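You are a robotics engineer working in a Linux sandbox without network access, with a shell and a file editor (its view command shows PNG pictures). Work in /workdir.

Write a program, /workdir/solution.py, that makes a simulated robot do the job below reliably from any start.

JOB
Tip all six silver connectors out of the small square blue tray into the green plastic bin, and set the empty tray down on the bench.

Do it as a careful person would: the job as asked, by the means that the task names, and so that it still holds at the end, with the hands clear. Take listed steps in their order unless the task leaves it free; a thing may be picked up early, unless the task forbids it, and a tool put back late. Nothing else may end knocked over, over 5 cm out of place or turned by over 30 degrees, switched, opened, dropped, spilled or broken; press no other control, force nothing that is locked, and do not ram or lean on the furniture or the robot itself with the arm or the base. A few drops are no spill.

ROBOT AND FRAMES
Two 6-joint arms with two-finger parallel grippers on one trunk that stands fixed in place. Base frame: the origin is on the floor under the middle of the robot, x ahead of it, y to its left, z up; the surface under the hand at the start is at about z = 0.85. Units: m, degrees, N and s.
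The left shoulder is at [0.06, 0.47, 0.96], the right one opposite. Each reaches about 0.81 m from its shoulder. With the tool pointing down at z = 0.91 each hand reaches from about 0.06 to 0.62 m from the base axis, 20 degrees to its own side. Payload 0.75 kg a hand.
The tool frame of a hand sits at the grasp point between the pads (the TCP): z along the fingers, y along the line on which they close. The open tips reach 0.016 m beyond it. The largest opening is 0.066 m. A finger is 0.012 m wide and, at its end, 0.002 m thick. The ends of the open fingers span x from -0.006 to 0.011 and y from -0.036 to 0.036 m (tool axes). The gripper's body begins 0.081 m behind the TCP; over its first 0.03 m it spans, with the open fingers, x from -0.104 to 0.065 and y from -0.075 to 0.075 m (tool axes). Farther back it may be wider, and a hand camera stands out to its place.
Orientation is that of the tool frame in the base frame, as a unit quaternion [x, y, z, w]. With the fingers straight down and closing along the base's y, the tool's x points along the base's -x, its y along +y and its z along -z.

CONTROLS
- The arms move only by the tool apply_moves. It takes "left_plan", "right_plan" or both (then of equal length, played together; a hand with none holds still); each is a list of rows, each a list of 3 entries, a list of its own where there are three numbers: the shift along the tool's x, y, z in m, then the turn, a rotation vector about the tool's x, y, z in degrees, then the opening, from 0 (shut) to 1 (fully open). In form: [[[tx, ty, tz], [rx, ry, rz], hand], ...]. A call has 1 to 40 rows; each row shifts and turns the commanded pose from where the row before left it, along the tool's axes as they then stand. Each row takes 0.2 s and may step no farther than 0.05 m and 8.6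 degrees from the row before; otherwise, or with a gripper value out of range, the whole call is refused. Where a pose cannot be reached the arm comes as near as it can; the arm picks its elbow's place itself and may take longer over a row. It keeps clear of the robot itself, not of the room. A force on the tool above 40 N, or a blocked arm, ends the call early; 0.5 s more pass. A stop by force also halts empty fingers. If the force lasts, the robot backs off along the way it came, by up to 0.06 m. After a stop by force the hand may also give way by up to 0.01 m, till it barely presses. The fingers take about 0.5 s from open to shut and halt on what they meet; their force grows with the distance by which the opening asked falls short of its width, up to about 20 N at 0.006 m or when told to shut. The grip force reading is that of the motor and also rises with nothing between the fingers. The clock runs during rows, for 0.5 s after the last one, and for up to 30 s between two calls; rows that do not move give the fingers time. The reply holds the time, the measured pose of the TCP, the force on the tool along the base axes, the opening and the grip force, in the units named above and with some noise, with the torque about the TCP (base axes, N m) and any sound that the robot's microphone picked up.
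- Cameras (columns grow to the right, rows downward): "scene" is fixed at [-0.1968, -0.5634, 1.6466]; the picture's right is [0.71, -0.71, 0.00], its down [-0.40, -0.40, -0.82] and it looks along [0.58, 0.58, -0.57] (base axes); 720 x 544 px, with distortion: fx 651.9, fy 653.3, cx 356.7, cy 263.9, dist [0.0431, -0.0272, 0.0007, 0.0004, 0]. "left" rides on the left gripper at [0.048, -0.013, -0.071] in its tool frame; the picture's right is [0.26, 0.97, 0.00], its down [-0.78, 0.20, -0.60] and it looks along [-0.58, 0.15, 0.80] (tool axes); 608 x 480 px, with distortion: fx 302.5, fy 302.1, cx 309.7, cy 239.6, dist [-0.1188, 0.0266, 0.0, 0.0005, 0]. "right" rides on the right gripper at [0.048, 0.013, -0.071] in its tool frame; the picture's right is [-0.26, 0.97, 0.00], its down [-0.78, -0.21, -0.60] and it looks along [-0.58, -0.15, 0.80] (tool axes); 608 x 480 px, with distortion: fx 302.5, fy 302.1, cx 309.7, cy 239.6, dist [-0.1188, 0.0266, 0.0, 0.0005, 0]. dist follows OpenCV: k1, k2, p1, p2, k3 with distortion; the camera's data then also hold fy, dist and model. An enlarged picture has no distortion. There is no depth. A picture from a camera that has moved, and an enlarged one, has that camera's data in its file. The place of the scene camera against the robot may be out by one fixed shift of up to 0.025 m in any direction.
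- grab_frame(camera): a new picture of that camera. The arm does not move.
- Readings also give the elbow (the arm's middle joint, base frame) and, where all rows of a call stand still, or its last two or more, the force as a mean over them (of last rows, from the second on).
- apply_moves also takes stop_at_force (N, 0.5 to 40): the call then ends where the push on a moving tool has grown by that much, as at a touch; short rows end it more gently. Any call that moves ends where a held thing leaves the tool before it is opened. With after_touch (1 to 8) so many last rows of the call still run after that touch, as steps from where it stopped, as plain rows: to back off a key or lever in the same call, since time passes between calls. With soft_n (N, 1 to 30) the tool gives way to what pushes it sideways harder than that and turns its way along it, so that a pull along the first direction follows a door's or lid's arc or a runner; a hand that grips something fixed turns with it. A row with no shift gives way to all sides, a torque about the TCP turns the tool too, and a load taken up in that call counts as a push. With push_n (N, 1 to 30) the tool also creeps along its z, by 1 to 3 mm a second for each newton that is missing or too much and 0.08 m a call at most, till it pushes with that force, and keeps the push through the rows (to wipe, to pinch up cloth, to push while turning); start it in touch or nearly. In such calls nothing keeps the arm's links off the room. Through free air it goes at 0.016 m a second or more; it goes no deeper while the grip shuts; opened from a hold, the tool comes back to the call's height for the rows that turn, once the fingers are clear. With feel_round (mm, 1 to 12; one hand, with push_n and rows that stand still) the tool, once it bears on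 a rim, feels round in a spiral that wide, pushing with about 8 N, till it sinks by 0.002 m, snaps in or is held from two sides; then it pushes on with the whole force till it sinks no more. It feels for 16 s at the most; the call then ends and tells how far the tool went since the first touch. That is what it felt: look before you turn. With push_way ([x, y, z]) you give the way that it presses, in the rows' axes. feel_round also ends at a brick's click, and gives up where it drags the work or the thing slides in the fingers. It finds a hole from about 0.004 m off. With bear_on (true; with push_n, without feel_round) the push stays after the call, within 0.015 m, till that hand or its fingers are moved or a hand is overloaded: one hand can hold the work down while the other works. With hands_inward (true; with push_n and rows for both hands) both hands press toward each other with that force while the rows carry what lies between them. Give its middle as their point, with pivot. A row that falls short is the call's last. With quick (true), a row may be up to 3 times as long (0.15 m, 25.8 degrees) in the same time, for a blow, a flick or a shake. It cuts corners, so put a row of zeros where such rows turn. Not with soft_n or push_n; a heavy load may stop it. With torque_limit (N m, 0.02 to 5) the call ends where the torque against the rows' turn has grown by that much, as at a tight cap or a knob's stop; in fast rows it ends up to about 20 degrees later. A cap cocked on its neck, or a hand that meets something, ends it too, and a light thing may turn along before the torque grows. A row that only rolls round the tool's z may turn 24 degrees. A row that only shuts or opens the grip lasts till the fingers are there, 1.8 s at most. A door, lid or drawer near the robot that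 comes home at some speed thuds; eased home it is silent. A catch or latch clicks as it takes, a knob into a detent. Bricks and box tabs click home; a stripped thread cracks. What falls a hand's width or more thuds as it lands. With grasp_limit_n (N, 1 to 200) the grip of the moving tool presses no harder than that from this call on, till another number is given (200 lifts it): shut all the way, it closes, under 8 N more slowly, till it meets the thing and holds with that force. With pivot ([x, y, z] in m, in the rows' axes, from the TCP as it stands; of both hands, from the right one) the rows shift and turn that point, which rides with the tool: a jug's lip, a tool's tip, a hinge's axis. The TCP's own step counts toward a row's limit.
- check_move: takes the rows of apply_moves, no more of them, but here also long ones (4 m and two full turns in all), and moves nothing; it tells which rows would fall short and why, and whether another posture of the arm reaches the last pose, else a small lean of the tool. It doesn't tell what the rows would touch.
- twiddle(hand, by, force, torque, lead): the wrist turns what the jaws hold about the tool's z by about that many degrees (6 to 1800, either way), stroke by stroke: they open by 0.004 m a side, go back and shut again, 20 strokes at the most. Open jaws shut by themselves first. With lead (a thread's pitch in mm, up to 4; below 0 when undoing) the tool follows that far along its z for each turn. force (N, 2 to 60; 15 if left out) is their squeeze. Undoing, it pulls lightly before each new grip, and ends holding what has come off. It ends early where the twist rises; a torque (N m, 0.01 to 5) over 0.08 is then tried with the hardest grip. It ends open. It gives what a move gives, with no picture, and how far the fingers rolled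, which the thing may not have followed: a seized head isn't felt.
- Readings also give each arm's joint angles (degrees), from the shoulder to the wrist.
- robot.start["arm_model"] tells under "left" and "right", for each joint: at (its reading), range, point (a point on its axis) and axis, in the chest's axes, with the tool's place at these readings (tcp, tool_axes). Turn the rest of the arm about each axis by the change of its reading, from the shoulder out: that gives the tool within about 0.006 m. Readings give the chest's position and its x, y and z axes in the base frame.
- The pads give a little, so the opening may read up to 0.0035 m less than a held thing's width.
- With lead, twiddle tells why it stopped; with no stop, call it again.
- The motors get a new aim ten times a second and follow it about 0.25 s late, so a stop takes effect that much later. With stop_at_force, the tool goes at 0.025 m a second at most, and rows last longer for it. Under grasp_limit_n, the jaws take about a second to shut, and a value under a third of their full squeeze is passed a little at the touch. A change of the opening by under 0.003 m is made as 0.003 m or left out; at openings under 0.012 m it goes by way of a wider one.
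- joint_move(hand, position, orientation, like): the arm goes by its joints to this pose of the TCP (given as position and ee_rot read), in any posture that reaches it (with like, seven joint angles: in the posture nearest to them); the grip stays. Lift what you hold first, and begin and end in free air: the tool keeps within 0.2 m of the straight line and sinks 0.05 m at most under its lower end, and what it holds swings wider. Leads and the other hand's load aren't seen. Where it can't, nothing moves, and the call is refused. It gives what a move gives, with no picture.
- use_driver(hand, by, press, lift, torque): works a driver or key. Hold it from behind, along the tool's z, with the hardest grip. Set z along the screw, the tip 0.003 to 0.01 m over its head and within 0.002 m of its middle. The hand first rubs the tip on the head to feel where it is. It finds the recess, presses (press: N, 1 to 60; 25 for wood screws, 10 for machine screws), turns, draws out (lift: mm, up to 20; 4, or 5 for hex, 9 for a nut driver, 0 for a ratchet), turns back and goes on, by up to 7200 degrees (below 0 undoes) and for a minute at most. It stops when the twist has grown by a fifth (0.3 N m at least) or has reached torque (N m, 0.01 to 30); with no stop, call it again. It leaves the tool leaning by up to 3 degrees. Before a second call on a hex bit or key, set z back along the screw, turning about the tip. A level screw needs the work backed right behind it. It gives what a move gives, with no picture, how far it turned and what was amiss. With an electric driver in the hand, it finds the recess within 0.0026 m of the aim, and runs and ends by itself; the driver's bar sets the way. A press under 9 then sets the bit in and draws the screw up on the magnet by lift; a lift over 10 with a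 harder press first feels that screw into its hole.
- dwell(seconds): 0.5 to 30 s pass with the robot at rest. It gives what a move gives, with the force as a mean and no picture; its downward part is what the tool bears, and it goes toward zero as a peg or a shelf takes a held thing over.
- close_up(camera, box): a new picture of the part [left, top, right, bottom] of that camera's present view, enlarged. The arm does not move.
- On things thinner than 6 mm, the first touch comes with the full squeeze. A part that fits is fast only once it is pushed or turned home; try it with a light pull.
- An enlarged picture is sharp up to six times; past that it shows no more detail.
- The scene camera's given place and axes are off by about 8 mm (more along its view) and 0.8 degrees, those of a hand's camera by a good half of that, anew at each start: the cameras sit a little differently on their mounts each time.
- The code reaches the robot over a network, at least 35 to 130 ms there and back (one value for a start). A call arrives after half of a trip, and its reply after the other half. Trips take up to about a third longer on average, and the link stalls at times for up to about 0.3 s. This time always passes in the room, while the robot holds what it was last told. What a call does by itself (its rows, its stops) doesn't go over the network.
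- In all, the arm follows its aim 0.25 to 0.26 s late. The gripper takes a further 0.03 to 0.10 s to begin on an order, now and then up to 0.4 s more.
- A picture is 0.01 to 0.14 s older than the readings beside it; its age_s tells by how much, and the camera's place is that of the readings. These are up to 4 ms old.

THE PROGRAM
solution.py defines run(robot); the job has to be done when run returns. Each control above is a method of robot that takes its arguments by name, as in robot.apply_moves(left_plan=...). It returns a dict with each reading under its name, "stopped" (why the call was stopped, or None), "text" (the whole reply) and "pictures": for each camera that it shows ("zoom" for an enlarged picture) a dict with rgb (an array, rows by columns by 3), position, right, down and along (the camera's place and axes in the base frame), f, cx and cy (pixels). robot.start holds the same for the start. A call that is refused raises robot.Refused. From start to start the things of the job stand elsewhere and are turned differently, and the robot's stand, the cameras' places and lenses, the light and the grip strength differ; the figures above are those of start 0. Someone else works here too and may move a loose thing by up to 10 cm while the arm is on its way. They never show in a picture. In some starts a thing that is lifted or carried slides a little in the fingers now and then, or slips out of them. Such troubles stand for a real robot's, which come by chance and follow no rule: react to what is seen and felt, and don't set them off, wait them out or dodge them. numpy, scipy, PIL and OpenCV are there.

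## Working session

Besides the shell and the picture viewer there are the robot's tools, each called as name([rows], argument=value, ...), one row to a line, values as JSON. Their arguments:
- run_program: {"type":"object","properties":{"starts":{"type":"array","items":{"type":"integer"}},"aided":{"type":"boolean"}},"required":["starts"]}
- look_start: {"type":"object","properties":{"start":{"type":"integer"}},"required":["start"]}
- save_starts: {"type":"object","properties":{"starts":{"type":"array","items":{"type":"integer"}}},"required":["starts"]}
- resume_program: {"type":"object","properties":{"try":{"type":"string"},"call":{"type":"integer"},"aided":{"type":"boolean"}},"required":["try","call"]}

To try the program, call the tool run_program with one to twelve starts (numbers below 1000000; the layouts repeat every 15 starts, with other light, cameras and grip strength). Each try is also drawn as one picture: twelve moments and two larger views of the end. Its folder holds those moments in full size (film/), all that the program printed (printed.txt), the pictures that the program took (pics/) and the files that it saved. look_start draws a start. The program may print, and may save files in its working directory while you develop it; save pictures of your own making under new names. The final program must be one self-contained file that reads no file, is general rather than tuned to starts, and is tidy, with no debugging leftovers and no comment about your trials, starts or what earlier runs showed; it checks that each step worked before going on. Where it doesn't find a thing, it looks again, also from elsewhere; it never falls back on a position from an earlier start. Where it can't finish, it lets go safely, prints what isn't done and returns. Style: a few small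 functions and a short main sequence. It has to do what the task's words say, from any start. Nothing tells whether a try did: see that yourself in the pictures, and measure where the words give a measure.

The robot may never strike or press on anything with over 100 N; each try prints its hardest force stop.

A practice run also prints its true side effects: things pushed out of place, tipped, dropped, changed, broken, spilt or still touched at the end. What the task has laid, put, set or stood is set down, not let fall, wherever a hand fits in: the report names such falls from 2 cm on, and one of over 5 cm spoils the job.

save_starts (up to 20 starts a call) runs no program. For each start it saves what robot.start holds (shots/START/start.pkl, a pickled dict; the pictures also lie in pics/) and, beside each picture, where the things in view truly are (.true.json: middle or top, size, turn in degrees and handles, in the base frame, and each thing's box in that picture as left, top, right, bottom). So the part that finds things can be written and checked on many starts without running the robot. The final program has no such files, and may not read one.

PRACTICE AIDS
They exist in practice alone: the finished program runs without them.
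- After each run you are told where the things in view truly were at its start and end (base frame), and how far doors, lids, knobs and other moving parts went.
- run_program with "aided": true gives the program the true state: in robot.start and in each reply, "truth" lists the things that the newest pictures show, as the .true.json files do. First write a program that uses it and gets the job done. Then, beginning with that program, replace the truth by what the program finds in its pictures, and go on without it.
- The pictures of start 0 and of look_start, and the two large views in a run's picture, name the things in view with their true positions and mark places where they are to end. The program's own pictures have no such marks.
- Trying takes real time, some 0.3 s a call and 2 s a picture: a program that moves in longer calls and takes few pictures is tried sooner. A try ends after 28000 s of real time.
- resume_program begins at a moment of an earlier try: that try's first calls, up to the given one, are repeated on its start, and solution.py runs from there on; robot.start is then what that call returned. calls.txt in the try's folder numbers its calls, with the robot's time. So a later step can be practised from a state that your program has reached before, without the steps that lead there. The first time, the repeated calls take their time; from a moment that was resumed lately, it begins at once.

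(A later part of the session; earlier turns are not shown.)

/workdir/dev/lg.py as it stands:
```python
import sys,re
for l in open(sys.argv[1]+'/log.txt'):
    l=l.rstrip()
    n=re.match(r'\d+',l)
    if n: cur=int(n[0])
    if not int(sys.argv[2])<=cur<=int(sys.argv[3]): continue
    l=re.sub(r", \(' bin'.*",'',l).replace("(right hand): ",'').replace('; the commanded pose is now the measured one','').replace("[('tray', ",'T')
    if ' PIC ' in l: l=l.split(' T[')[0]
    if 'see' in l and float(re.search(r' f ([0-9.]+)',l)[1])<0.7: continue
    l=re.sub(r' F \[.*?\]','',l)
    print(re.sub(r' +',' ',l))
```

run_program(starts=[72,87,102,80,81,82,83,84,85,86,88,89], aided=true)

```text
start 72: the program ran to its end; ended at 352 s after 271 calls; force stops 0; side effects: none; picture: runs/024_start72/film.png
truly, at the start (base frame, m): screws tray middle [0.35, -0.1, 0.858], turned -180.0 degrees; returns bin middle [0.289, 0.197, 0.905], turned 12.0 degrees; camera connector middle [0.375, -0.078, 0.867], turned -180.0 degrees; camera connector middle [0.35, -0.078, 0.867], turned -180.0 degrees; camera connector middle [0.325, -0.078, 0.867], turned -180.0 degrees; camera connector middle [0.375, -0.122, 0.867], turned -180.0 degrees; camera connector middle [0.35, -0.122, 0.867], turned -180.0 degrees; camera connector middle [0.325, -0.122, 0.867], turned -180.0 degrees; solid state drive box middle [0.507, -0.405, 0.861], turned 0.0 degrees; hub box middle [0.515, -0.565, 0.865], turned -90.0 degrees; scan station power switch middle [0.593, -0.415, 0.892], turned to 50.0 degrees (shut 0.0, open 50.0); memory stick box middle [0.508, 0.225, 0.858], turned 0.0 degrees; battery box middle [0.515, 0.335, 0.877], turned -96.0 degrees; adapter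 box middle [0.515, 0.025, 0.899], turned 0.0 degrees; stock terminal 0 key middle [0.631, -0.559, 0.883], slid to -0.0 (shut 0.0, open 0.004); stock terminal 1 key middle [0.655, -0.53, 0.892], slid to -0.0 (shut 0.0, open 0.004)
truly, at the end (base frame, m): screws tray middle [0.42, -0.067, 0.858], turned -146.0 degrees; returns bin middle [0.288, 0.201, 0.905], turned 10.0 degrees; camera connector middle [0.286, 0.151, 0.86], turned -55.0 degrees; camera connector middle [0.347, 0.096, 0.857], turned -94.0 degrees; camera connector middle [0.235, 0.176, 0.86], turned 96.0 degrees; camera connector middle [0.35, 0.174, 0.86], turned 35.0 degrees; camera connector middle [0.296, 0.13, 0.86], turned -108.0 degrees; camera connector middle [0.238, 0.124, 0.86], turned -148.0 degrees; solid state drive box middle [0.507, -0.405, 0.861], turned 0.0 degrees; hub box middle [0.515, -0.565, 0.865], turned -90.0 degrees; scan station power switch middle [0.593, -0.415, 0.892], turned to 50.0 degrees (shut 0.0, open 50.0); memory stick box middle [0.508, 0.225, 0.858], turned 0.0 degrees; battery box middle [0.515, 0.335, 0.877], turned -96.0 degrees; stock terminal 0 key middle [0.631, -0.559, 0.883], slid to -0.0 (shut 0.0, open 0.004); adapter box middle [0.515, 0.025, 0.899], turned 0.0 degrees; stock terminal 1 key middle [0.655, -0.53, 0.892], slid to -0.0 (shut 0.0, open 0.004)
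truly, parts that move: scan station power switch turns from 0 (shut) to 50 (open) degrees: 50 at the start, 50 to 50 on the way, 50 at the end; stock terminal 0 key slides from 0 (shut) to 4 (open) mm: -0 at the start, -0 to -0 on the way, -0 at the end; stock terminal 1 key slides from 0 (shut) to 4 (open) mm: -0 at the start, -0 to -0 on the way, -0 at the end; order carton first long flap turns from 0 (shut) to 105 (open) degrees: 100.6 at the start, 100.6 to 100.6 on the way, 100.6 at the end; order carton second end flap turns from 0 (shut) to 105 (open) degrees: 109.5 at the start, 109.5 to 109.5 on the way, 109.5 at the end; parcel scale power switch turns from 0 (shut) to 50 (open) degrees: 50 at the start, 50 to 50 on the way, 50 at the end; parcel scale tare key slides from 0 (shut) to 4 (open) mm: -0 at the start, -0 to -0 on the way, -0 at the end; order carton first end flap turns from 0 (shut) to 105 (open) degrees: 109.6 at the start, 109.6 to 109.6 on the way, 109.6 at the end
Trying again: stopped in row 8 (right hand): the held thing left the tool; the commanded pose is now the measured one
Trying again: the connector is no longer where it was
Trying again: the connector is no longer where it was
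Trying again: the connector is no longer where it was
Trying again: the connector is no longer where it was
Trying again: the connector is no longer where it was
Not done: 1 of the 6 connectors are not seen in the bin

start 87: the program ran to its end; ended at 90 s after 57 calls; force stops 0; side effects: none; picture: runs/024_start87/film.png
truly, at the start (base frame, m): screws tray middle [0.35, -0.1, 0.858], turned -180.0 degrees; returns bin middle [0.289, 0.197, 0.905], turned 12.0 degrees; camera connector middle [0.375, -0.078, 0.867], turned -180.0 degrees; camera connector middle [0.35, -0.078, 0.867], turned -180.0 degrees; camera connector middle [0.325, -0.078, 0.867], turned -180.0 degrees; camera connector middle [0.375, -0.122, 0.867], turned -180.0 degrees; camera connector middle [0.35, -0.122, 0.867], turned -180.0 degrees; camera connector middle [0.325, -0.122, 0.867], turned -180.0 degrees; charger box middle [0.515, 0.445, 0.91], turned -86.0 degrees; solid state drive box middle [0.507, -0.405, 0.861], turned 0.0 degrees; hub box middle [0.515, -0.565, 0.865], turned -90.0 degrees; battery box middle [0.515, 0.335, 0.877], turned -96.0 degrees; mouse box middle [0.52, 0.595, 0.875], turned 0.0 degrees; scan station power switch middle [0.593, -0.415, 0.892], turned to 50.0 degrees (shut 0.0, open 50.0); label printer power switch middle [0.636, 0.497, 0.901], turned to 50.0 degrees (shut 0.0, open 50.0); memory stick box middle [0.508, 0.225, 0.858], turned 0.0 degrees
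truly, at the end (base frame, m): screws tray middle [0.348, -0.107, 0.858], turned -178.0 degrees; returns bin middle [0.288, 0.196, 0.905], turned 11.0 degrees; camera connector middle [0.305, 0.235, 0.86], turned -53.0 degrees; camera connector middle [0.221, 0.152, 0.86], turned -162.0 degrees; camera connector middle [0.307, 0.156, 0.86], turned -166.0 degrees; camera connector middle [0.23, 0.223, 0.86], turned 33.0 degrees; camera connector middle [0.329, 0.171, 0.86], turned -95.0 degrees; camera connector middle [0.258, 0.118, 0.86], turned -5.0 degrees; charger box middle [0.515, 0.445, 0.91], turned -86.0 degrees; solid state drive box middle [0.507, -0.405, 0.861], turned 0.0 degrees; hub box middle [0.515, -0.565, 0.865], turned -90.0 degrees; battery box middle [0.515, 0.335, 0.877], turned -96.0 degrees; mouse box middle [0.52, 0.595, 0.875], turned 0.0 degrees; scan station power switch middle [0.593, -0.415, 0.892], turned to 50.0 degrees (shut 0.0, open 50.0); stock terminal 0 key middle [0.631, -0.559, 0.883], slid to -0.0 (shut 0.0, open 0.004); memory stick box middle [0.508, 0.225, 0.858], turned 0.0 degrees
truly, parts that move: scan station power switch turns from 0 (shut) to 50 (open) degrees: 50 at the start, 50 to 50 on the way, 50 at the end; label printer power switch turns from 0 (shut) to 50 (open) degrees: 50 at the start, 50 to 50 on the way, 50 at the end; stock terminal 0 key slides from 0 (shut) to 4 (open) mm: -0 at the start, -0 to -0 on the way, -0 at the end; stock terminal 1 key slides from 0 (shut) to 4 (open) mm: -0 at the start, -0 to -0 on the way, -0 at the end; order carton first long flap turns from 0 (shut) to 105 (open) degrees: 100.6 at the start, 100.6 to 100.6 on the way, 100.6 at the end; order carton second end flap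 turns from 0 (shut) to 105 (open) degrees: 109.5 at the start, 109.5 to 109.5 on the way, 109.5 at the end; parcel scale power switch turns from 0 (shut) to 50 (open) degrees: 50 at the start, 50 to 50 on the way, 50 at the end; parcel scale tare key slides from 0 (shut) to 4 (open) mm: -0 at the start, -0 to -0 on the way, -0 at the end
Trying again: stopped in row 6 (right hand): the held thing left the tool; the commanded pose is now the measured one
Done

start 102: the program ran to its end; ended at 70 s after 40 calls; force stops 0; side effects: none; picture: runs/024_start102/film.png
truly, at the start (base frame, m): screws tray middle [0.35, -0.1, 0.858], turned -180.0 degrees; returns bin middle [0.289, 0.197, 0.905], turned 12.0 degrees; camera connector middle [0.375, -0.078, 0.867], turned -180.0 degrees; camera connector middle [0.35, -0.078, 0.867], turned -180.0 degrees; camera connector middle [0.325, -0.078, 0.867], turned -180.0 degrees; camera connector middle [0.375, -0.122, 0.867], turned -180.0 degrees; camera connector middle [0.35, -0.122, 0.867], turned -180.0 degrees; camera connector middle [0.325, -0.122, 0.867], turned -180.0 degrees; charger box middle [0.515, 0.445, 0.91], turned -86.0 degrees; solid state drive box middle [0.507, -0.405, 0.861], turned 0.0 degrees; hub box middle [0.515, -0.565, 0.865], turned -90.0 degrees; battery box middle [0.515, 0.335, 0.877], turned -96.0 degrees; mouse box middle [0.52, 0.595, 0.875], turned 0.0 degrees; scan station power switch middle [0.593, -0.415, 0.892], turned to 50.0 degrees (shut 0.0, open 50.0); label printer power switch middle [0.636, 0.497, 0.901], turned to 50.0 degrees (shut 0.0, open 50.0); memory stick box middle [0.508, 0.225, 0.858], turned 0.0 degrees
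truly, at the end (base frame, m): screws tray middle [0.354, -0.097, 0.858], turned -180.0 degrees; returns bin middle [0.289, 0.197, 0.905], turned 11.0 degrees; camera connector middle [0.285, 0.281, 0.86], turned -99.0 degrees; camera connector middle [0.247, 0.167, 0.86], turned -97.0 degrees; camera connector middle [0.335, 0.136, 0.86], turned 15.0 degrees; camera connector middle [0.362, 0.156, 0.86], turned -149.0 degrees; camera connector middle [0.35, 0.147, 0.86], turned 24.0 degrees; camera connector middle [0.266, 0.117, 0.86], turned -160.0 degrees; charger box middle [0.515, 0.445, 0.91], turned -86.0 degrees; solid state drive box middle [0.507, -0.405, 0.861], turned 0.0 degrees; hub box middle [0.515, -0.565, 0.865], turned -90.0 degrees; battery box middle [0.515, 0.335, 0.877], turned -96.0 degrees; mouse box middle [0.52, 0.595, 0.875], turned 0.0 degrees; scan station power switch middle [0.593, -0.415, 0.892], turned to 50.0 degrees (shut 0.0, open 50.0); label printer power switch middle [0.636, 0.497, 0.901], turned to 50.0 degrees (shut 0.0, open 50.0); stock terminal 0 key middle [0.631, -0.559, 0.883], slid to -0.0 (shut 0.0, open 0.004)
truly, parts that move: scan station power switch turns from 0 (shut) to 50 (open) degrees: 50 at the start, 50 to 50 on the way, 50 at the end; label printer power switch turns from 0 (shut) to 50 (open) degrees: 50 at the start, 50 to 50 on the way, 50 at the end; stock terminal 0 key slides from 0 (shut) to 4 (open) mm: -0 at the start, -0 to -0 on the way, -0 at the end; stock terminal 1 key slides from 0 (shut) to 4 (open) mm: -0 at the start, -0 to -0 on the way, -0 at the end; order carton first long flap turns from 0 (shut) to 105 (open) degrees: 100.6 at the start, 100.6 to 100.6 on the way, 100.6 at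 the end; order carton second end flap turns from 0 (shut) to 105 (open) degrees: 109.5 at the start, 109.5 to 109.5 on the way, 109.5 at the end; parcel scale power switch turns from 0 (shut) to 50 (open) degrees: 50 at the start, 50 to 50 on the way, 50 at the end; parcel scale tare key slides from 0 (shut) to 4 (open) mm: -0 at the start, -0 to -0 on the way, -0 at the end
Done

start 80: the program ran to its end; ended at 333 s after 237 calls; force stops 0; side effects: none; picture: runs/024_start80/film.png
truly, at the start (base frame, m): screws tray middle [0.4, -0.1, 0.858], turned -180.0 degrees; returns bin middle [0.362, 0.12, 0.905], turned 7.0 degrees; camera connector middle [0.425, -0.078, 0.867], turned -180.0 degrees; camera connector middle [0.4, -0.078, 0.867], turned -180.0 degrees; camera connector middle [0.375, -0.078, 0.867], turned -180.0 degrees; camera connector middle [0.425, -0.122, 0.867], turned -180.0 degrees; camera connector middle [0.4, -0.122, 0.867], turned -180.0 degrees; camera connector middle [0.375, -0.122, 0.867], turned -180.0 degrees; charger box middle [0.565, 0.445, 0.91], turned -86.0 degrees; solid state drive box middle [0.557, -0.405, 0.861], turned 0.0 degrees; hub box middle [0.565, -0.565, 0.865], turned -90.0 degrees; battery box middle [0.565, 0.335, 0.877], turned -96.0 degrees; mouse box middle [0.57, 0.595, 0.875], turned 0.0 degrees; scan station power switch middle [0.643, -0.415, 0.892], turned to 50.0 degrees (shut 0.0, open 50.0)
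truly, at the end (base frame, m): screws tray middle [0.403, -0.104, 0.858], turned -177.0 degrees; returns bin middle [0.357, 0.146, 0.905], turned 15.0 degrees; camera connector middle [0.385, 0.094, 0.86], turned -118.0 degrees; camera connector middle [0.354, 0.15, 0.86], turned 132.0 degrees; camera connector middle [0.289, 0.161, 0.867], turned 5.0 degrees; camera connector middle [0.383, 0.171, 0.86], turned -119.0 degrees; camera connector middle [0.273, 0.217, 0.86], turned -52.0 degrees; camera connector middle [0.346, 0.213, 0.867], turned -73.0 degrees; charger box middle [0.565, 0.445, 0.91], turned -86.0 degrees; solid state drive box middle [0.557, -0.405, 0.861], turned 0.0 degrees; hub box middle [0.565, -0.565, 0.865], turned -90.0 degrees; battery box middle [0.565, 0.335, 0.877], turned -96.0 degrees; mouse box middle [0.57, 0.595, 0.875], turned 0.0 degrees; scan station power switch middle [0.643, -0.415, 0.892], turned to 50.0 degrees (shut 0.0, open 50.0)
truly, parts that move: scan station power switch turns from 0 (shut) to 50 (open) degrees: 50 at the start, 50 to 50 on the way, 50 at the end; order carton first long flap turns from 0 (shut) to 105 (open) degrees: 100.6 at the start, 100.6 to 100.6 on the way, 100.6 at the end; order carton second end flap turns from 0 (shut) to 105 (open) degrees: 109.5 at the start, 109.5 to 109.5 on the way, 109.5 at the end; stock terminal 1 key slides from 0 (shut) to 4 (open) mm: -0 at the start, -0 to -0 on the way, -0 at the end; parcel scale power switch turns from 0 (shut) to 50 (open) degrees: 50 at the start, 50 to 50 on the way, 50 at the end; parcel scale tare key slides from 0 (shut) to 4 (open) mm: -0 at the start, -0 to -0 on the way, -0 at the end; order carton first end flap turns from 0 (shut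) to 105 (open) degrees: 109.6 at the start, 109.6 to 109.6 on the way, 109.6 at the end
Trying again: stopped in row 10 (right hand): the held thing left the tool; the commanded pose is now the measured one
Trying again: the fingers did not get the connector
Trying again: stopped in row 7 (right hand): the held thing left the tool; the commanded pose is now the measured one
Done

start 81: the program ran to its end; ended at 66 s after 40 calls; force stops 0; side effects: none; picture: runs/024_start81/film.png
truly, at the start (base frame, m): screws tray middle [0.35, -0.15, 0.858], turned -180.0 degrees; returns bin middle [0.328, 0.168, 0.905], turned -34.0 degrees; camera connector middle [0.375, -0.128, 0.867], turned -180.0 degrees; camera connector middle [0.35, -0.128, 0.867], turned -180.0 degrees; camera connector middle [0.325, -0.128, 0.867], turned -180.0 degrees; camera connector middle [0.375, -0.172, 0.867], turned -180.0 degrees; camera connector middle [0.35, -0.172, 0.867], turned -180.0 degrees; camera connector middle [0.325, -0.172, 0.867], turned -180.0 degrees; charger box middle [0.515, 0.395, 0.91], turned -86.0 degrees; solid state drive box middle [0.507, -0.455, 0.861], turned 0.0 degrees; mouse box middle [0.52, 0.545, 0.875], turned 0.0 degrees; hub box middle [0.515, -0.615, 0.865], turned -90.0 degrees; scan station power switch middle [0.593, -0.465, 0.892], turned to 50.0 degrees (shut 0.0, open 50.0); battery box middle [0.515, 0.285, 0.877], turned -96.0 degrees; label printer power switch middle [0.636, 0.447, 0.901], turned to 50.0 degrees (shut 0.0, open 50.0); label printer return key middle [0.62, 0.57, 0.886], slid to -0.0 (shut 0.0, open 0.004)
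truly, at the end (base frame, m): screws tray middle [0.351, -0.146, 0.858], turned -179.0 degrees; returns bin middle [0.328, 0.168, 0.905], turned -34.0 degrees; camera connector middle [0.353, 0.17, 0.86], turned -38.0 degrees; camera connector middle [0.386, 0.152, 0.86], turned -126.0 degrees; camera connector middle [0.345, 0.117, 0.86], turned -180.0 degrees; camera connector middle [0.322, 0.189, 0.86], turned -123.0 degrees; camera connector middle [0.266, 0.157, 0.86], turned -144.0 degrees; camera connector middle [0.271, 0.135, 0.86], turned -103.0 degrees; charger box middle [0.515, 0.395, 0.91], turned -86.0 degrees; solid state drive box middle [0.507, -0.455, 0.861], turned 0.0 degrees; mouse box middle [0.52, 0.545, 0.875], turned 0.0 degrees; hub box middle [0.515, -0.615, 0.865], turned -90.0 degrees; scan station power switch middle [0.593, -0.465, 0.892], turned to 50.0 degrees (shut 0.0, open 50.0); battery box middle [0.515, 0.285, 0.877], turned -96.0 degrees; label printer power switch middle [0.636, 0.447, 0.901], turned to 50.0 degrees (shut 0.0, open 50.0); memory box middle [0.5, -0.225, 0.859], turned -90.0 degrees
truly, parts that move: scan station power switch turns from 0 (shut) to 50 (open) degrees: 50 at the start, 50 to 50 on the way, 50 at the end; label printer power switch turns from 0 (shut) to 50 (open) degrees: 50 at the start, 50 to 50 on the way, 50 at the end; label printer return key slides from 0 (shut) to 4 (open) mm: -0 at the start, -0 to -0 on the way, -0 at the end; parcel scale power switch turns from 0 (shut) to 50 (open) degrees: 50 at the start, 50 to 50 on the way, 50 at the end; order carton first long flap turns from 0 (shut) to 105 (open) degrees: 100.6 at the start, 100.6 to 100.6 on the way, 100.6 at the end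; order carton second end flap turns from 0 (shut) to 105 (open) degrees: 109.5 at the start, 109.5 to 109.5 on the way, 109.5 at the end; parcel scale tare key slides from 0 (shut) to 4 (open) mm: -0 at the start, -0 to -0 on the way, -0 at the end; order carton first end flap turns from 0 (shut) to 105 (open) degrees: 109.6 at the start, 109.6 to 109.6 on the way, 109.6 at the end
Done

start 82: the program ran to its end; ended at 66 s after 40 calls; force stops 0; side effects: none; picture: runs/024_start82/film.png
truly, at the start (base frame, m): screws tray middle [0.45, -0.15, 0.858], turned -180.0 degrees; returns bin middle [0.394, 0.077, 0.905], turned 109.0 degrees; camera connector middle [0.475, -0.128, 0.867], turned -180.0 degrees; camera connector middle [0.45, -0.128, 0.867], turned -180.0 degrees; camera connector middle [0.425, -0.128, 0.867], turned -180.0 degrees; camera connector middle [0.475, -0.172, 0.867], turned -180.0 degrees; camera connector middle [0.45, -0.172, 0.867], turned -180.0 degrees; camera connector middle [0.425, -0.172, 0.867], turned -180.0 degrees; charger box middle [0.615, 0.395, 0.91], turned -86.0 degrees; solid state drive box middle [0.607, -0.455, 0.861], turned 0.0 degrees; mouse box middle [0.62, 0.545, 0.875], turned 0.0 degrees
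truly, at the end (base frame, m): screws tray middle [0.451, -0.151, 0.858], turned -180.0 degrees; returns bin middle [0.394, 0.077, 0.905], turned 109.0 degrees; camera connector middle [0.439, 0.101, 0.86], turned -69.0 degrees; camera connector middle [0.471, 0.09, 0.86], turned -102.0 degrees; camera connector middle [0.449, 0.025, 0.867], turned -47.0 degrees; camera connector middle [0.442, 0.121, 0.86], turned -58.0 degrees; camera connector middle [0.377, 0.054, 0.86], turned -99.0 degrees; camera connector middle [0.432, 0.075, 0.86], turned 31.0 degrees; charger box middle [0.615, 0.395, 0.91], turned -86.0 degrees; solid state drive box middle [0.607, -0.455, 0.861], turned 0.0 degrees; mouse box middle [0.62, 0.545, 0.875], turned 0.0 degrees
truly, parts that move: order carton first long flap turns from 0 (shut) to 105 (open) degrees: 100.6 at the start, 100.6 to 100.6 on the way, 100.6 at the end; order carton second end flap turns from 0 (shut) to 105 (open) degrees: 109.5 at the start, 109.5 to 109.5 on the way, 109.5 at the end; parcel scale power switch turns from 0 (shut) to 50 (open) degrees: 50 at the start, 50 to 50 on the way, 50 at the end; scan station power switch turns from 0 (shut) to 50 (open) degrees: 50 at the start, 50 to 50 on the way, 50 at the end; parcel scale tare key slides from 0 (shut) to 4 (open) mm: -0 at the start, -0 to -0 on the way, -0 at the end; order carton first end flap turns from 0 (shut) to 105 (open) degrees: 109.6 at the start, 109.6 to 109.6 on the way, 109.6 at the end
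Done

start 83: the program ran to its end; ended at 86 s after 55 calls; force stops 0; side effects: none; picture: runs/024_start83/film.png
truly, at the start (base frame, m): screws tray middle [0.45, -0.15, 0.858], turned -180.0 degrees; returns bin middle [0.436, 0.057, 0.905], turned -103.0 degrees; camera connector middle [0.475, -0.128, 0.867], turned -180.0 degrees; camera connector middle [0.45, -0.128, 0.867], turned -180.0 degrees; camera connector middle [0.425, -0.128, 0.867], turned -180.0 degrees; camera connector middle [0.475, -0.172, 0.867], turned -180.0 degrees; camera connector middle [0.45, -0.172, 0.867], turned -180.0 degrees; camera connector middle [0.425, -0.172, 0.867], turned -180.0 degrees; charger box middle [0.615, 0.395, 0.91], turned -86.0 degrees; solid state drive box middle [0.607, -0.455, 0.861], turned 0.0 degrees; mouse box middle [0.62, 0.545, 0.875], turned 0.0 degrees
truly, at the end (base frame, m): screws tray middle [0.46, -0.165, 0.858], turned 179.0 degrees; returns bin middle [0.435, 0.058, 0.905], turned -102.0 degrees; camera connector middle [0.475, 0.029, 0.86], turned -121.0 degrees; camera connector middle [0.393, 0.106, 0.86], turned -134.0 degrees; camera connector middle [0.395, 0.009, 0.86], turned 100.0 degrees; camera connector middle [0.373, 0.132, 0.86], turned 139.0 degrees; camera connector middle [0.413, 0.054, 0.86], turned 166.0 degrees; camera connector middle [0.432, 0.127, 0.86], turned 36.0 degrees; charger box middle [0.615, 0.395, 0.91], turned -86.0 degrees; solid state drive box middle [0.607, -0.455, 0.861], turned 0.0 degrees; mouse box middle [0.62, 0.545, 0.875], turned 0.0 degrees
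truly, parts that move: parcel scale power switch turns from 0 (shut) to 50 (open) degrees: 50 at the start, 50 to 50 on the way, 50 at the end; parcel scale tare key slides from 0 (shut) to 4 (open) mm: -0 at the start, -0 to -0 on the way, -0 at the end; order carton first long flap turns from 0 (shut) to 105 (open) degrees: 100.6 at the start, 100.6 to 100.6 on the way, 100.6 at the end; order carton second end flap turns from 0 (shut) to 105 (open) degrees: 109.5 at the start, 109.5 to 109.5 on the way, 109.5 at the end; scan station power switch turns from 0 (shut) to 50 (open) degrees: 50 at the start, 50 to 50 on the way, 50 at the end; order carton first end flap turns from 0 (shut) to 105 (open) degrees: 109.6 at the start, 109.6 to 109.6 on the way, 109.6 at the end
Trying again: stopped in row 7 (right hand): the held thing left the tool; the commanded pose is now the measured one
Done

start 84: the program ran to its end; ended at 66 s after 40 calls; force stops 0; side effects: none; picture: runs/024_start84/film.png
truly, at the start (base frame, m): screws tray middle [0.4, -0.1, 0.858], turned -180.0 degrees; returns bin middle [0.377, 0.141, 0.905], turned -7.0 degrees; camera connector middle [0.425, -0.078, 0.867], turned -180.0 degrees; camera connector middle [0.4, -0.078, 0.867], turned -180.0 degrees; camera connector middle [0.375, -0.078, 0.867], turned -180.0 degrees; camera connector middle [0.425, -0.122, 0.867], turned -180.0 degrees; camera connector middle [0.4, -0.122, 0.867], turned -180.0 degrees; camera connector middle [0.375, -0.122, 0.867], turned -180.0 degrees; charger box middle [0.565, 0.445, 0.91], turned -86.0 degrees; solid state drive box middle [0.557, -0.405, 0.861], turned 0.0 degrees; hub box middle [0.565, -0.565, 0.865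], turned -90.0 degrees; mouse box middle [0.57, 0.595, 0.875], turned 0.0 degrees; scan station power switch middle [0.643, -0.415, 0.892], turned to 50.0 degrees (shut 0.0, open 50.0)
truly, at the end (base frame, m): screws tray middle [0.403, -0.096, 0.858], turned 180.0 degrees; returns bin middle [0.377, 0.141, 0.905], turned -7.0 degrees; camera connector middle [0.408, 0.151, 0.86], turned -12.0 degrees; camera connector middle [0.369, 0.058, 0.86], turned 26.0 degrees; camera connector middle [0.338, 0.065, 0.86], turned 44.0 degrees; camera connector middle [0.401, 0.069, 0.86], turned -173.0 degrees; camera connector middle [0.417, 0.072, 0.86], turned 4.0 degrees; camera connector middle [0.426, 0.049, 0.86], turned -88.0 degrees; solid state drive box middle [0.557, -0.405, 0.861], turned 0.0 degrees; battery box middle [0.565, 0.335, 0.877], turned -96.0 degrees; hub box middle [0.565, -0.565, 0.865], turned -90.0 degrees; mouse box middle [0.57, 0.595, 0.875], turned 0.0 degrees; scan station power switch middle [0.643, -0.415, 0.892], turned to 50.0 degrees (shut 0.0, open 50.0)
truly, parts that move: scan station power switch turns from 0 (shut) to 50 (open) degrees: 50 at the start, 50 to 50 on the way, 50 at the end; parcel scale power switch turns from 0 (shut) to 50 (open) degrees: 50 at the start, 50 to 50 on the way, 50 at the end; order carton first long flap turns from 0 (shut) to 105 (open) degrees: 100.6 at the start, 100.6 to 100.6 on the way, 100.6 at the end; order carton second end flap turns from 0 (shut) to 105 (open) degrees: 109.5 at the start, 109.5 to 109.5 on the way, 109.5 at the end; order carton first end flap turns from 0 (shut) to 105 (open) degrees: 109.6 at the start, 109.6 to 109.6 on the way, 109.6 at the end; parcel scale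 tare key slides from 0 (shut) to 4 (open) mm: -0 at the start, -0 to -0 on the way, -0 at the end
Done

start 85: the program ran to its end; ended at 221 s after 162 calls; force stops 0; side effects: none; picture: runs/024_start85/film.png
truly, at the start (base frame, m): screws tray middle [0.4, -0.15, 0.858], turned -180.0 degrees; returns bin middle [0.387, 0.109, 0.905], turned 90.0 degrees; camera connector middle [0.425, -0.128, 0.867], turned -180.0 degrees; camera connector middle [0.4, -0.128, 0.867], turned -180.0 degrees; camera connector middle [0.375, -0.128, 0.867], turned -180.0 degrees; camera connector middle [0.425, -0.172, 0.867], turned -180.0 degrees; camera connector middle [0.4, -0.172, 0.867], turned -180.0 degrees; camera connector middle [0.375, -0.172, 0.867], turned -180.0 degrees; charger box middle [0.565, 0.395, 0.91], turned -86.0 degrees; solid state drive box middle [0.557, -0.455, 0.861], turned 0.0 degrees; mouse box middle [0.57, 0.545, 0.875], turned 0.0 degrees; hub box middle [0.565, -0.615, 0.865], turned -90.0 degrees; battery box middle [0.565, 0.285, 0.877], turned -96.0 degrees; scan station power switch middle [0.643, -0.465, 0.892], turned to 50.0 degrees (shut 0.0, open 50.0)
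truly, at the end (base frame, m): screws tray middle [0.419, -0.137, 0.858], turned -144.0 degrees; returns bin middle [0.387, 0.109, 0.905], turned 90.0 degrees; camera connector middle [0.423, 0.175, 0.867], turned 45.0 degrees; camera connector middle [0.36, 0.076, 0.86], turned -151.0 degrees; camera connector middle [0.402, 0.051, 0.86], turned -42.0 degrees; camera connector middle [0.411, 0.117, 0.86], turned 79.0 degrees; camera connector middle [0.363, 0.045, 0.86], turned 76.0 degrees; camera connector middle [0.346, 0.134, 0.86], turned 17.0 degrees; charger box middle [0.565, 0.395, 0.91], turned -86.0 degrees; solid state drive box middle [0.557, -0.455, 0.861], turned 0.0 degrees; mouse box middle [0.57, 0.545, 0.875], turned 0.0 degrees; hub box middle [0.565, -0.615, 0.865], turned -90.0 degrees; battery box middle [0.565, 0.285, 0.877], turned -96.0 degrees; scan station power switch middle [0.643, -0.465, 0.892], turned to 50.0 degrees (shut 0.0, open 50.0)
truly, parts that move: scan station power switch turns from 0 (shut) to 50 (open) degrees: 50 at the start, 50 to 50 on the way, 50 at the end; parcel scale power switch turns from 0 (shut) to 50 (open) degrees: 50 at the start, 50 to 50 on the way, 50 at the end; order carton first long flap turns from 0 (shut) to 105 (open) degrees: 100.6 at the start, 100.6 to 100.6 on the way, 100.6 at the end; order carton second end flap turns from 0 (shut) to 105 (open) degrees: 109.5 at the start, 109.5 to 109.5 on the way, 109.5 at the end; parcel scale tare key slides from 0 (shut) to 4 (open) mm: -0 at the start, -0 to -0 on the way, -0 at the end; order carton first end flap turns from 0 (shut) to 105 (open) degrees: 109.6 at the start, 109.6 to 109.6 on the way, 109.6 at the end; stock terminal 1 key slides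 from 0 (shut) to 4 (open) mm: -0 at the start, -0 to -0 on the way, -0 at the end
Trying again: stopped in row 6 (right hand): the held thing left the tool; the commanded pose is now the measured one
Trying again: stopped in row 1 (right hand): the held thing left the tool; the commanded pose is now the measured one
Trying again: stopped in row 10 (right hand): the held thing left the tool; the commanded pose is now the measured one
Trying again: stopped in row 6 (right hand): the held thing left the tool; the commanded pose is now the measured one
Trying again: stopped in row 9 (right hand): the held thing left the tool; the commanded pose is now the measured one
Trying again: the right hand fell short
Trying again: the right hand fell short
Not done: the tray has not been emptied and set down

start 86: the program ran to its end; ended at 65 s after 40 calls; force stops 0; side effects: none; picture: runs/024_start86/film.png
truly, at the start (base frame, m): screws tray middle [0.4, -0.15, 0.858], turned -180.0 degrees; returns bin middle [0.395, 0.073, 0.905], turned 88.0 degrees; camera connector middle [0.425, -0.128, 0.867], turned -180.0 degrees; camera connector middle [0.4, -0.128, 0.867], turned -180.0 degrees; camera connector middle [0.375, -0.128, 0.867], turned -180.0 degrees; camera connector middle [0.425, -0.172, 0.867], turned -180.0 degrees; camera connector middle [0.4, -0.172, 0.867], turned -180.0 degrees; camera connector middle [0.375, -0.172, 0.867], turned -180.0 degrees; charger box middle [0.565, 0.395, 0.91], turned -86.0 degrees; solid state drive box middle [0.557, -0.455, 0.861], turned 0.0 degrees; mouse box middle [0.57, 0.545, 0.875], turned 0.0 degrees; hub box middle [0.565, -0.615, 0.865], turned -90.0 degrees; battery box middle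 [0.565, 0.285, 0.877], turned -96.0 degrees; scan station power switch middle [0.643, -0.465, 0.892], turned to 50.0 degrees (shut 0.0, open 50.0)
truly, at the end (base frame, m): screws tray middle [0.402, -0.146, 0.858], turned -179.0 degrees; returns bin middle [0.395, 0.073, 0.905], turned 88.0 degrees; camera connector middle [0.403, 0.114, 0.86], turned 124.0 degrees; camera connector middle [0.357, 0.014, 0.86], turned -164.0 degrees; camera connector middle [0.442, 0.018, 0.867], turned -105.0 degrees; camera connector middle [0.404, 0.081, 0.86], turned 114.0 degrees; camera connector middle [0.435, 0.035, 0.868], turned 38.0 degrees; camera connector middle [0.345, 0.124, 0.86], turned 176.0 degrees; charger box middle [0.565, 0.395, 0.91], turned -86.0 degrees; solid state drive box middle [0.557, -0.455, 0.861], turned 0.0 degrees; mouse box middle [0.57, 0.545, 0.875], turned 0.0 degrees; hub box middle [0.565, -0.615, 0.865], turned -90.0 degrees; battery box middle [0.565, 0.285, 0.877], turned -96.0 degrees; scan station power switch middle [0.643, -0.465, 0.892], turned to 50.0 degrees (shut 0.0, open 50.0)
truly, parts that move: scan station power switch turns from 0 (shut) to 50 (open) degrees: 50 at the start, 50 to 50 on the way, 50 at the end; parcel scale power switch turns from 0 (shut) to 50 (open) degrees: 50 at the start, 50 to 50 on the way, 50 at the end; order carton first long flap turns from 0 (shut) to 105 (open) degrees: 100.6 at the start, 100.6 to 100.6 on the way, 100.6 at the end; order carton second end flap turns from 0 (shut) to 105 (open) degrees: 109.5 at the start, 109.5 to 109.5 on the way, 109.5 at the end; order carton first end flap turns from 0 (shut) to 105 (open) degrees: 109.6 at the start, 109.6 to 109.6 on the way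, 109.6 at the end; parcel scale tare key slides from 0 (shut) to 4 (open) mm: -0 at the start, -0 to -0 on the way, -0 at the end
Done

start 88: the program ran to its end; ended at 86 s after 55 calls; force stops 0; side effects: none; picture: runs/024_start88/film.png
truly, at the start (base frame, m): screws tray middle [0.4, -0.1, 0.858], turned -180.0 degrees; returns bin middle [0.335, 0.198, 0.905], turned -170.0 degrees; camera connector middle [0.425, -0.078, 0.867], turned -180.0 degrees; camera connector middle [0.4, -0.078, 0.867], turned -180.0 degrees; camera connector middle [0.375, -0.078, 0.867], turned -180.0 degrees; camera connector middle [0.425, -0.122, 0.867], turned -180.0 degrees; camera connector middle [0.4, -0.122, 0.867], turned -180.0 degrees; camera connector middle [0.375, -0.122, 0.867], turned -180.0 degrees; charger box middle [0.565, 0.445, 0.91], turned -86.0 degrees; solid state drive box middle [0.557, -0.405, 0.861], turned 0.0 degrees; hub box middle [0.565, -0.565, 0.865], turned -90.0 degrees; battery box middle [0.565, 0.335, 0.877], turned -96.0 degrees; mouse box middle [0.57, 0.595, 0.875], turned 0.0 degrees; scan station power switch middle [0.643, -0.415, 0.892], turned to 50.0 degrees (shut 0.0, open 50.0)
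truly, at the end (base frame, m): screws tray middle [0.398, -0.113, 0.858], turned -178.0 degrees; returns bin middle [0.335, 0.198, 0.905], turned -170.0 degrees; camera connector middle [0.336, 0.175, 0.86], turned -79.0 degrees; camera connector middle [0.416, 0.168, 0.86], turned -177.0 degrees; camera connector middle [0.417, 0.131, 0.86], turned -176.0 degrees; camera connector middle [0.271, 0.134, 0.86], turned -159.0 degrees; camera connector middle [0.396, 0.159, 0.869], turned -97.0 degrees; camera connector middle [0.288, 0.102, 0.86], turned 95.0 degrees; charger box middle [0.565, 0.445, 0.91], turned -86.0 degrees; solid state drive box middle [0.557, -0.405, 0.861], turned 0.0 degrees; battery box middle [0.565, 0.335, 0.877], turned -96.0 degrees; hub box middle [0.565, -0.565, 0.865], turned -90.0 degrees; mouse box middle [0.57, 0.595, 0.875], turned 0.0 degrees; scan station power switch middle [0.643, -0.415, 0.892], turned to 50.0 degrees (shut 0.0, open 50.0)
truly, parts that move: scan station power switch turns from 0 (shut) to 50 (open) degrees: 50 at the start, 50 to 50 on the way, 50 at the end; order carton first long flap turns from 0 (shut) to 105 (open) degrees: 100.6 at the start, 100.6 to 100.6 on the way, 100.6 at the end; order carton second end flap turns from 0 (shut) to 105 (open) degrees: 109.5 at the start, 109.5 to 109.5 on the way, 109.5 at the end; parcel scale power switch turns from 0 (shut) to 50 (open) degrees: 50 at the start, 50 to 50 on the way, 50 at the end; parcel scale tare key slides from 0 (shut) to 4 (open) mm: -0 at the start, -0 to -0 on the way, -0 at the end; order carton first end flap turns from 0 (shut) to 105 (open) degrees: 109.6 at the start, 109.6 to 109.6 on the way, 109.6 at the end
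Trying again: stopped in row 7 (right hand): the held thing left the tool; the commanded pose is now the measured one
Done

start 89: the program ran to its end; ended at 65 s after 40 calls; force stops 0; side effects: none; picture: runs/024_start89/film.png
truly, at the start (base frame, m): screws tray middle [0.45, -0.1, 0.858], turned -180.0 degrees; returns bin middle [0.429, 0.093, 0.905], turned 114.0 degrees; camera connector middle [0.475, -0.078, 0.867], turned -180.0 degrees; camera connector middle [0.45, -0.078, 0.867], turned -180.0 degrees; camera connector middle [0.425, -0.078, 0.867], turned -180.0 degrees; camera connector middle [0.475, -0.122, 0.867], turned -180.0 degrees; camera connector middle [0.45, -0.122, 0.867], turned -180.0 degrees; camera connector middle [0.425, -0.122, 0.867], turned -180.0 degrees; charger box middle [0.615, 0.445, 0.91], turned -86.0 degrees; solid state drive box middle [0.607, -0.405, 0.861], turned 0.0 degrees; hub box middle [0.615, -0.565, 0.865], turned -90.0 degrees; battery box middle [0.615, 0.335, 0.877], turned -96.0 degrees; mouse box middle [0.62, 0.595, 0.875], turned 0.0 degrees
truly, at the end (base frame, m): screws tray middle [0.453, -0.111, 0.858], turned 180.0 degrees; returns bin middle [0.429, 0.093, 0.905], turned 114.0 degrees; camera connector middle [0.511, 0.066, 0.86], turned 16.0 degrees; camera connector middle [0.434, 0.032, 0.86], turned 106.0 degrees; camera connector middle [0.388, 0.031, 0.86], turned -26.0 degrees; camera connector middle [0.434, 0.139, 0.86], turned -167.0 degrees; camera connector middle [0.417, 0.083, 0.86], turned 38.0 degrees; camera connector middle [0.404, 0.153, 0.86], turned -69.0 degrees; charger box middle [0.615, 0.445, 0.91], turned -86.0 degrees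; solid state drive box middle [0.607, -0.405, 0.861], turned 0.0 degrees; hub box middle [0.615, -0.565, 0.865], turned -90.0 degrees
truly, parts that move: order carton first long flap turns from 0 (shut) to 105 (open) degrees: 100.6 at the start, 100.6 to 100.6 on the way, 100.6 at the end; scan station power switch turns from 0 (shut) to 50 (open) degrees: 50 at the start, 50 to 50 on the way, 50 at the end; order carton second end flap turns from 0 (shut) to 105 (open) degrees: 109.5 at the start, 109.5 to 109.5 on the way, 109.5 at the end; order carton first end flap turns from 0 (shut) to 105 (open) degrees: 109.6 at the start, 109.6 to 109.6 on the way, 109.6 at the end; parcel scale tare key slides from 0 (shut) to 4 (open) mm: -0 at the start, -0 to -0 on the way, -0 at the end; parcel scale power switch turns from 0 (shut) to 50 (open) degrees: 50 at the start, 50 to 50 on the way, 50 at the end
Done
```

```bash
cd /workdir; python dev/lg.py runs/024_start85 17 170 | cut -c1-175 | grep -v "PIC\|see \| pinch [23567] \| find "; grep -n "short" -B3 runs/024_start85/calls.txt | head -20; head -5 runs/024_start85/calls.txt | cut -c1-300
```

```text
18 18.9 r grip 3 [0.4003, -0.195, 0.8703] trail [ 3 0 10] o 0.0023 T[0.4, -0.149, 0.859], -180.0, 1)
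19 21.4 r lift 10 [0.399, -0.1948, 1.0266] trail [ -1 0 -19] o 0.0021 T[0.395, -0.147, 1.007], -179.0, 5)
 path D 0.672 nose 4 back [0, 0, 0, 0, 0, 0, 0, 0, 0, 0, 0, 0, 0]
22 24.3 r carry_to_bin 10 [0.4511, 0.0238, 1.0382] trail [ 0 -2 -8] o 0.0021 T[0.421, 0.062, 1.019], -148.0, 2)
 path D 0.672 nose 4 back [0, 0, 0, 0, 0, 0, 0, 0, 0, 0, 0, 0, 0]
24 32.6 r tip_out 38 [0.329, 0.1249, 1.1131] trail [ 1 -1 -6] o 0.0021 thud, thud T[0.373, 0.105, 1.071], -103.0, 117)
25 33.7 r grip 3 [0.3287, 0.1253, 1.1128] trail [ 1 -1 -7] o 0.0021 T[0.373, 0.106, 1.07], -103.0, 117)
26 39.3 r tip_out 25 [0.4536, 0.0302, 1.0391] trail [ 2 5 -27] o 0.0021 T[0.422, 0.068, 1.015], -147.0, 3)
27 41.8 r set_down 10 [0.4025, -0.1887, 1.0358] trail [ 2 6 -10] o 0.0021 T[0.398, -0.141, 1.012], -179.0, 8)
29 44.3 r set_down 9 [0.4032, -0.1957, 0.9062] trail [ 3 -1 6] o 0.0021 T[0.403, -0.149, 0.885], -180.0, 10)
30 46.1 r set_down 6 [0.4032, -0.192, 0.8768] trail [ 6 2 15] o 0.0021 T[0.402, -0.146, 0.858], -179.0, 0)
31 47.4 r grip 3 [0.4008, -0.1934, 0.8701] trail [4 1 9] o 0.0182 T[0.402, -0.146, 0.858], -179.0, 0)
35 54.9 r pinch 11 [0.2825, -0.2027, 0.9392] trail [1 1 5] o 0.066 T[0.402, -0.146, 0.858], -179.0, 0)
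44 62.4 r grip 3 [0.4031, -0.1893, 0.8704] trail [2 0 9] o 0.0023 T[0.402, -0.143, 0.858], -179.0, 0)
45 65.0 r lift 10 [0.4029, -0.19, 1.0288] trail [ 0 -1 -17] o 0.0021 T[0.398, -0.142, 1.013], -178.0, 2)
 path D 0.672 nose 4 back [0, 0, 0, 0, 0, 0, 0, 0, 0, 0, 0, 0, 0]
48 67.6 r carry_to_bin 9 [0.4499, 0.0239, 1.0417] trail [-1 -1 -4] o 0.0021 T[0.42, 0.063, 1.027], -148.0, 3)
 path D 0.672 nose 4 back [0, 0, 0, 0, 0, 0, 0, 0, 0, 0, 0, 0, 0]
50 75.9 r tip_out 38 [0.328, 0.1255, 1.1126] trail [ 0 -1 -7] o 0.0021 T[0.374, 0.105, 1.072], -104.0, 117)
51 77.1 r grip 3 [0.3275, 0.1262, 1.1132] trail [-1 0 -6] o 0.0021 T[0.374, 0.105, 1.072], -105.0, 117)
52 82.6 r tip_out 25 [0.4514, 0.0302, 1.0391] trail [ 0 5 -27] o 0.0021 T[0.419, 0.067, 1.017], -147.0, 2)
53 85.0 r set_down 9 [0.4035, -0.1818, 1.036] trail [ 0 8 -9] o 0.0021 T[0.398, -0.134, 1.012], -178.0, 5)
55 87.5 r set_down 9 [0.4042, -0.1885, 0.9059] trail [1 1 5] o 0.0021 T[0.403, -0.142, 0.882], -179.0, 10)
56 89.2 r set_down 6 [0.4069, -0.1846, 0.8785] trail [ 5 6 17] o 0.0021 T[0.404, -0.138, 0.858], -178.0, 0)
57 90.5 r grip 3 [0.4051, -0.1872, 0.8703] trail [3 3 8] o 0.0179 T[0.404, -0.138, 0.858], -178.0, 0)
61 98.1 r pinch 11 [0.2841, -0.1994, 0.9379] trail [1 2 4] o 0.0658 T[0.404, -0.14, 0.858], -178.0, 0)
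70 105.6 r grip 3 [0.4058, -0.1857, 0.8706] trail [2 0 8] o 0.0021 T[0.404, -0.139, 0.859], -178.0, 1)
71 107.9 r lift 10 [0.4035, -0.1878, 0.9395] trail [ -2 -2 -106] o 0.0 stopped in row 6 the held thing left the tool T[0.398, -0.145, 0.858], -177.0, 0)
72 109.3 r grip 3 [0.4035, -0.1878, 0.9394] trail [0 0 0] o 0.0179 T[0.398, -0.145, 0.858], -177.0, 0)
76 116.5 r pinch 12 [0.4673, -0.2528, 0.9361] trail [-2 0 0] o 0.0658 T[0.398, -0.145, 0.858], -177.0, 0)
85 123.9 r grip 3 [0.4513, -0.1392, 0.8669] trail [-1 1 8] o 0.0021 T[0.401, -0.145, 0.858], -177.0, 0)
86 126.5 r lift 10 [0.4521, -0.1387, 1.0197] trail [ 1 1 -22] o 0.0085 T[0.408, -0.143, 0.974], -179.0, 30)
88 127.5 r set_down 1 [0.4523, -0.1383, 1.0221] trail [ 1 1 -20] o 0.0 stopped in row 1 the held thing left the tool T[0.467, -0.116, 0.858], 167.0, 0)
89 128.9 r grip 3 [0.4514, -0.1382, 1.0223] trail [-1 0 0] o 0.0179 T[0.467, -0.116, 0.858], 167.0, 0)
94 135.8 r pinch 10 [0.4997, -0.2376, 0.9445] trail [0 2 9] o 0.0658 T[0.467, -0.116, 0.858], 167.0, 0)
103 143.3 r grip 3 [0.5213, -0.1243, 0.8743] trail [ 2 2 18] o 0.0021 T[0.472, -0.116, 0.858], 166.0, 0)
104 146.6 r lift 10 [0.5226, -0.1243, 1.0282] trail [ 1 0 -21] o 0.0 stopped in row 10 the held thing left the tool T[0.483, -0.11, 0.868], -159.0, 11)
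105 147.9 r grip 3 [0.5226, -0.1242, 1.0284] trail [0 0 0] o 0.0179 T[0.483, -0.11, 0.868], -159.0, 11)
108 153.9 r pinch 13 [0.466, -0.2171, 0.9492] trail [-2 0 4] o 0.0658 T[0.483, -0.11, 0.868], -159.0, 11)
116 160.4 r pinch 8 [0.4252, -0.1258, 0.8885] trail [ 3 0 10] o 0.0179 T[0.483, -0.11, 0.868], -159.0, 11)
117 161.7 r grip 3 [0.4252, -0.1255, 0.888] trail [3 0 9] o 0.0021 T[0.479, -0.111, 0.868], -159.0, 10)
118 163.9 r lift 10 [0.4224, -0.1257, 0.9653] trail [ -3 0 -98] o 0.0 stopped in row 6 the held thing left the tool T[0.467, -0.118, 0.868], -157.0, 8)
119 165.3 r grip 3 [0.4225, -0.1257, 0.9653] trail [0 0 0] o 0.0179 T[0.467, -0.118, 0.868], -157.0, 8)
123 172.9 r pinch 13 [0.4423, -0.2348, 0.9443] trail [-2 0 4] o 0.066 T[0.467, -0.118, 0.868], -157.0, 8)
132 180.1 r grip 3 [0.4095, -0.1359, 0.8676] trail [1 3 9] o 0.0028 T[0.464, -0.119, 0.868], -157.0, 11)
133 182.9 r lift 10 [0.4084, -0.1375, 0.9972] trail [ -1 -2 -45] o 0.0 stopped in row 9 the held thing left the tool T[0.427, -0.133, 0.858], -145.0, 0)
134 184.2 r grip 3 [0.4084, -0.1375, 0.9971] trail [0 0 0] o 0.0179 T[0.427, -0.133, 0.858], -145.0, 0)
138 191.0 r pinch 9 [0.3549, -0.2321, 0.9427] trail [ 6 16 9] o 0.0658 T[0.427, -0.133, 0.858], -145.0, 0)
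139 192.6 r grip 3 [0.3547, -0.2328, 0.9423] trail [ 0 -1 0] o 0.0177 T[0.427, -0.133, 0.858], -145.0, 0)
143 198.9 r pinch 9 [0.3614, -0.2427, 0.9338] trail [ 1 2 -1] o 0.066 T[0.427, -0.133, 0.858], -145.0, 0)
152 206.5 r grip 3 [0.4573, -0.171, 0.8724] trail [ 0 3 14] o 0.0021 T[0.428, -0.134, 0.858], -145.0, 0)
153 208.3 r lift 10 [0.4509, -0.1756, 0.9225] trail [ -6 -5 -125] o 0.0021 T[0.419, -0.138, 0.909], -144.0, 2)
154 209.0 r set_down 6 [0.451, -0.1756, 0.923] trail [ -6 -5 -124] o 0.0021 T[0.419, -0.137, 0.91], -144.0, 2)
155 209.8 r set_down 5 [0.451, -0.1756, 0.9246] trail [ -6 -5 -123] o 0.0021 T[0.419, -0.137, 0.911], -144.0, 2)
156 210.5 r set_down 5 [0.451, -0.1754, 0.926] trail [ -6 -4 -121] o 0.0021 T[0.419, -0.137, 0.913], -144.0, 2)
157 211.9 r grip 3 [0.4514, -0.1755, 0.9288] trail [0 0 3] o 0.0182 T[0.419, -0.137, 0.858], -144.0, 0)
161 219.0 r withdraw 11 [0.2987, -0.4757, 1.1567] trail [-2 -5 -2] o 0.0658 T[0.419, -0.137, 0.858], -144.0, 0)
162 221.1 l withdraw 8 [0.297, 0.4678, 1.1564] trail [-3 -2 -2] o 0.066 T[0.419, -0.137, 0.858], -144.0, 0)
shifts [array([ 0.004 , -0.0008, -0.0016]), array([ 0.0019, -0.0006, -0.0006])]
1 0.1 s grab_frame
2 3.2 s apply_moves
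3 3.3 s grab_frame
4 5.2 s apply_moves
5 5.3 s grab_frame
```

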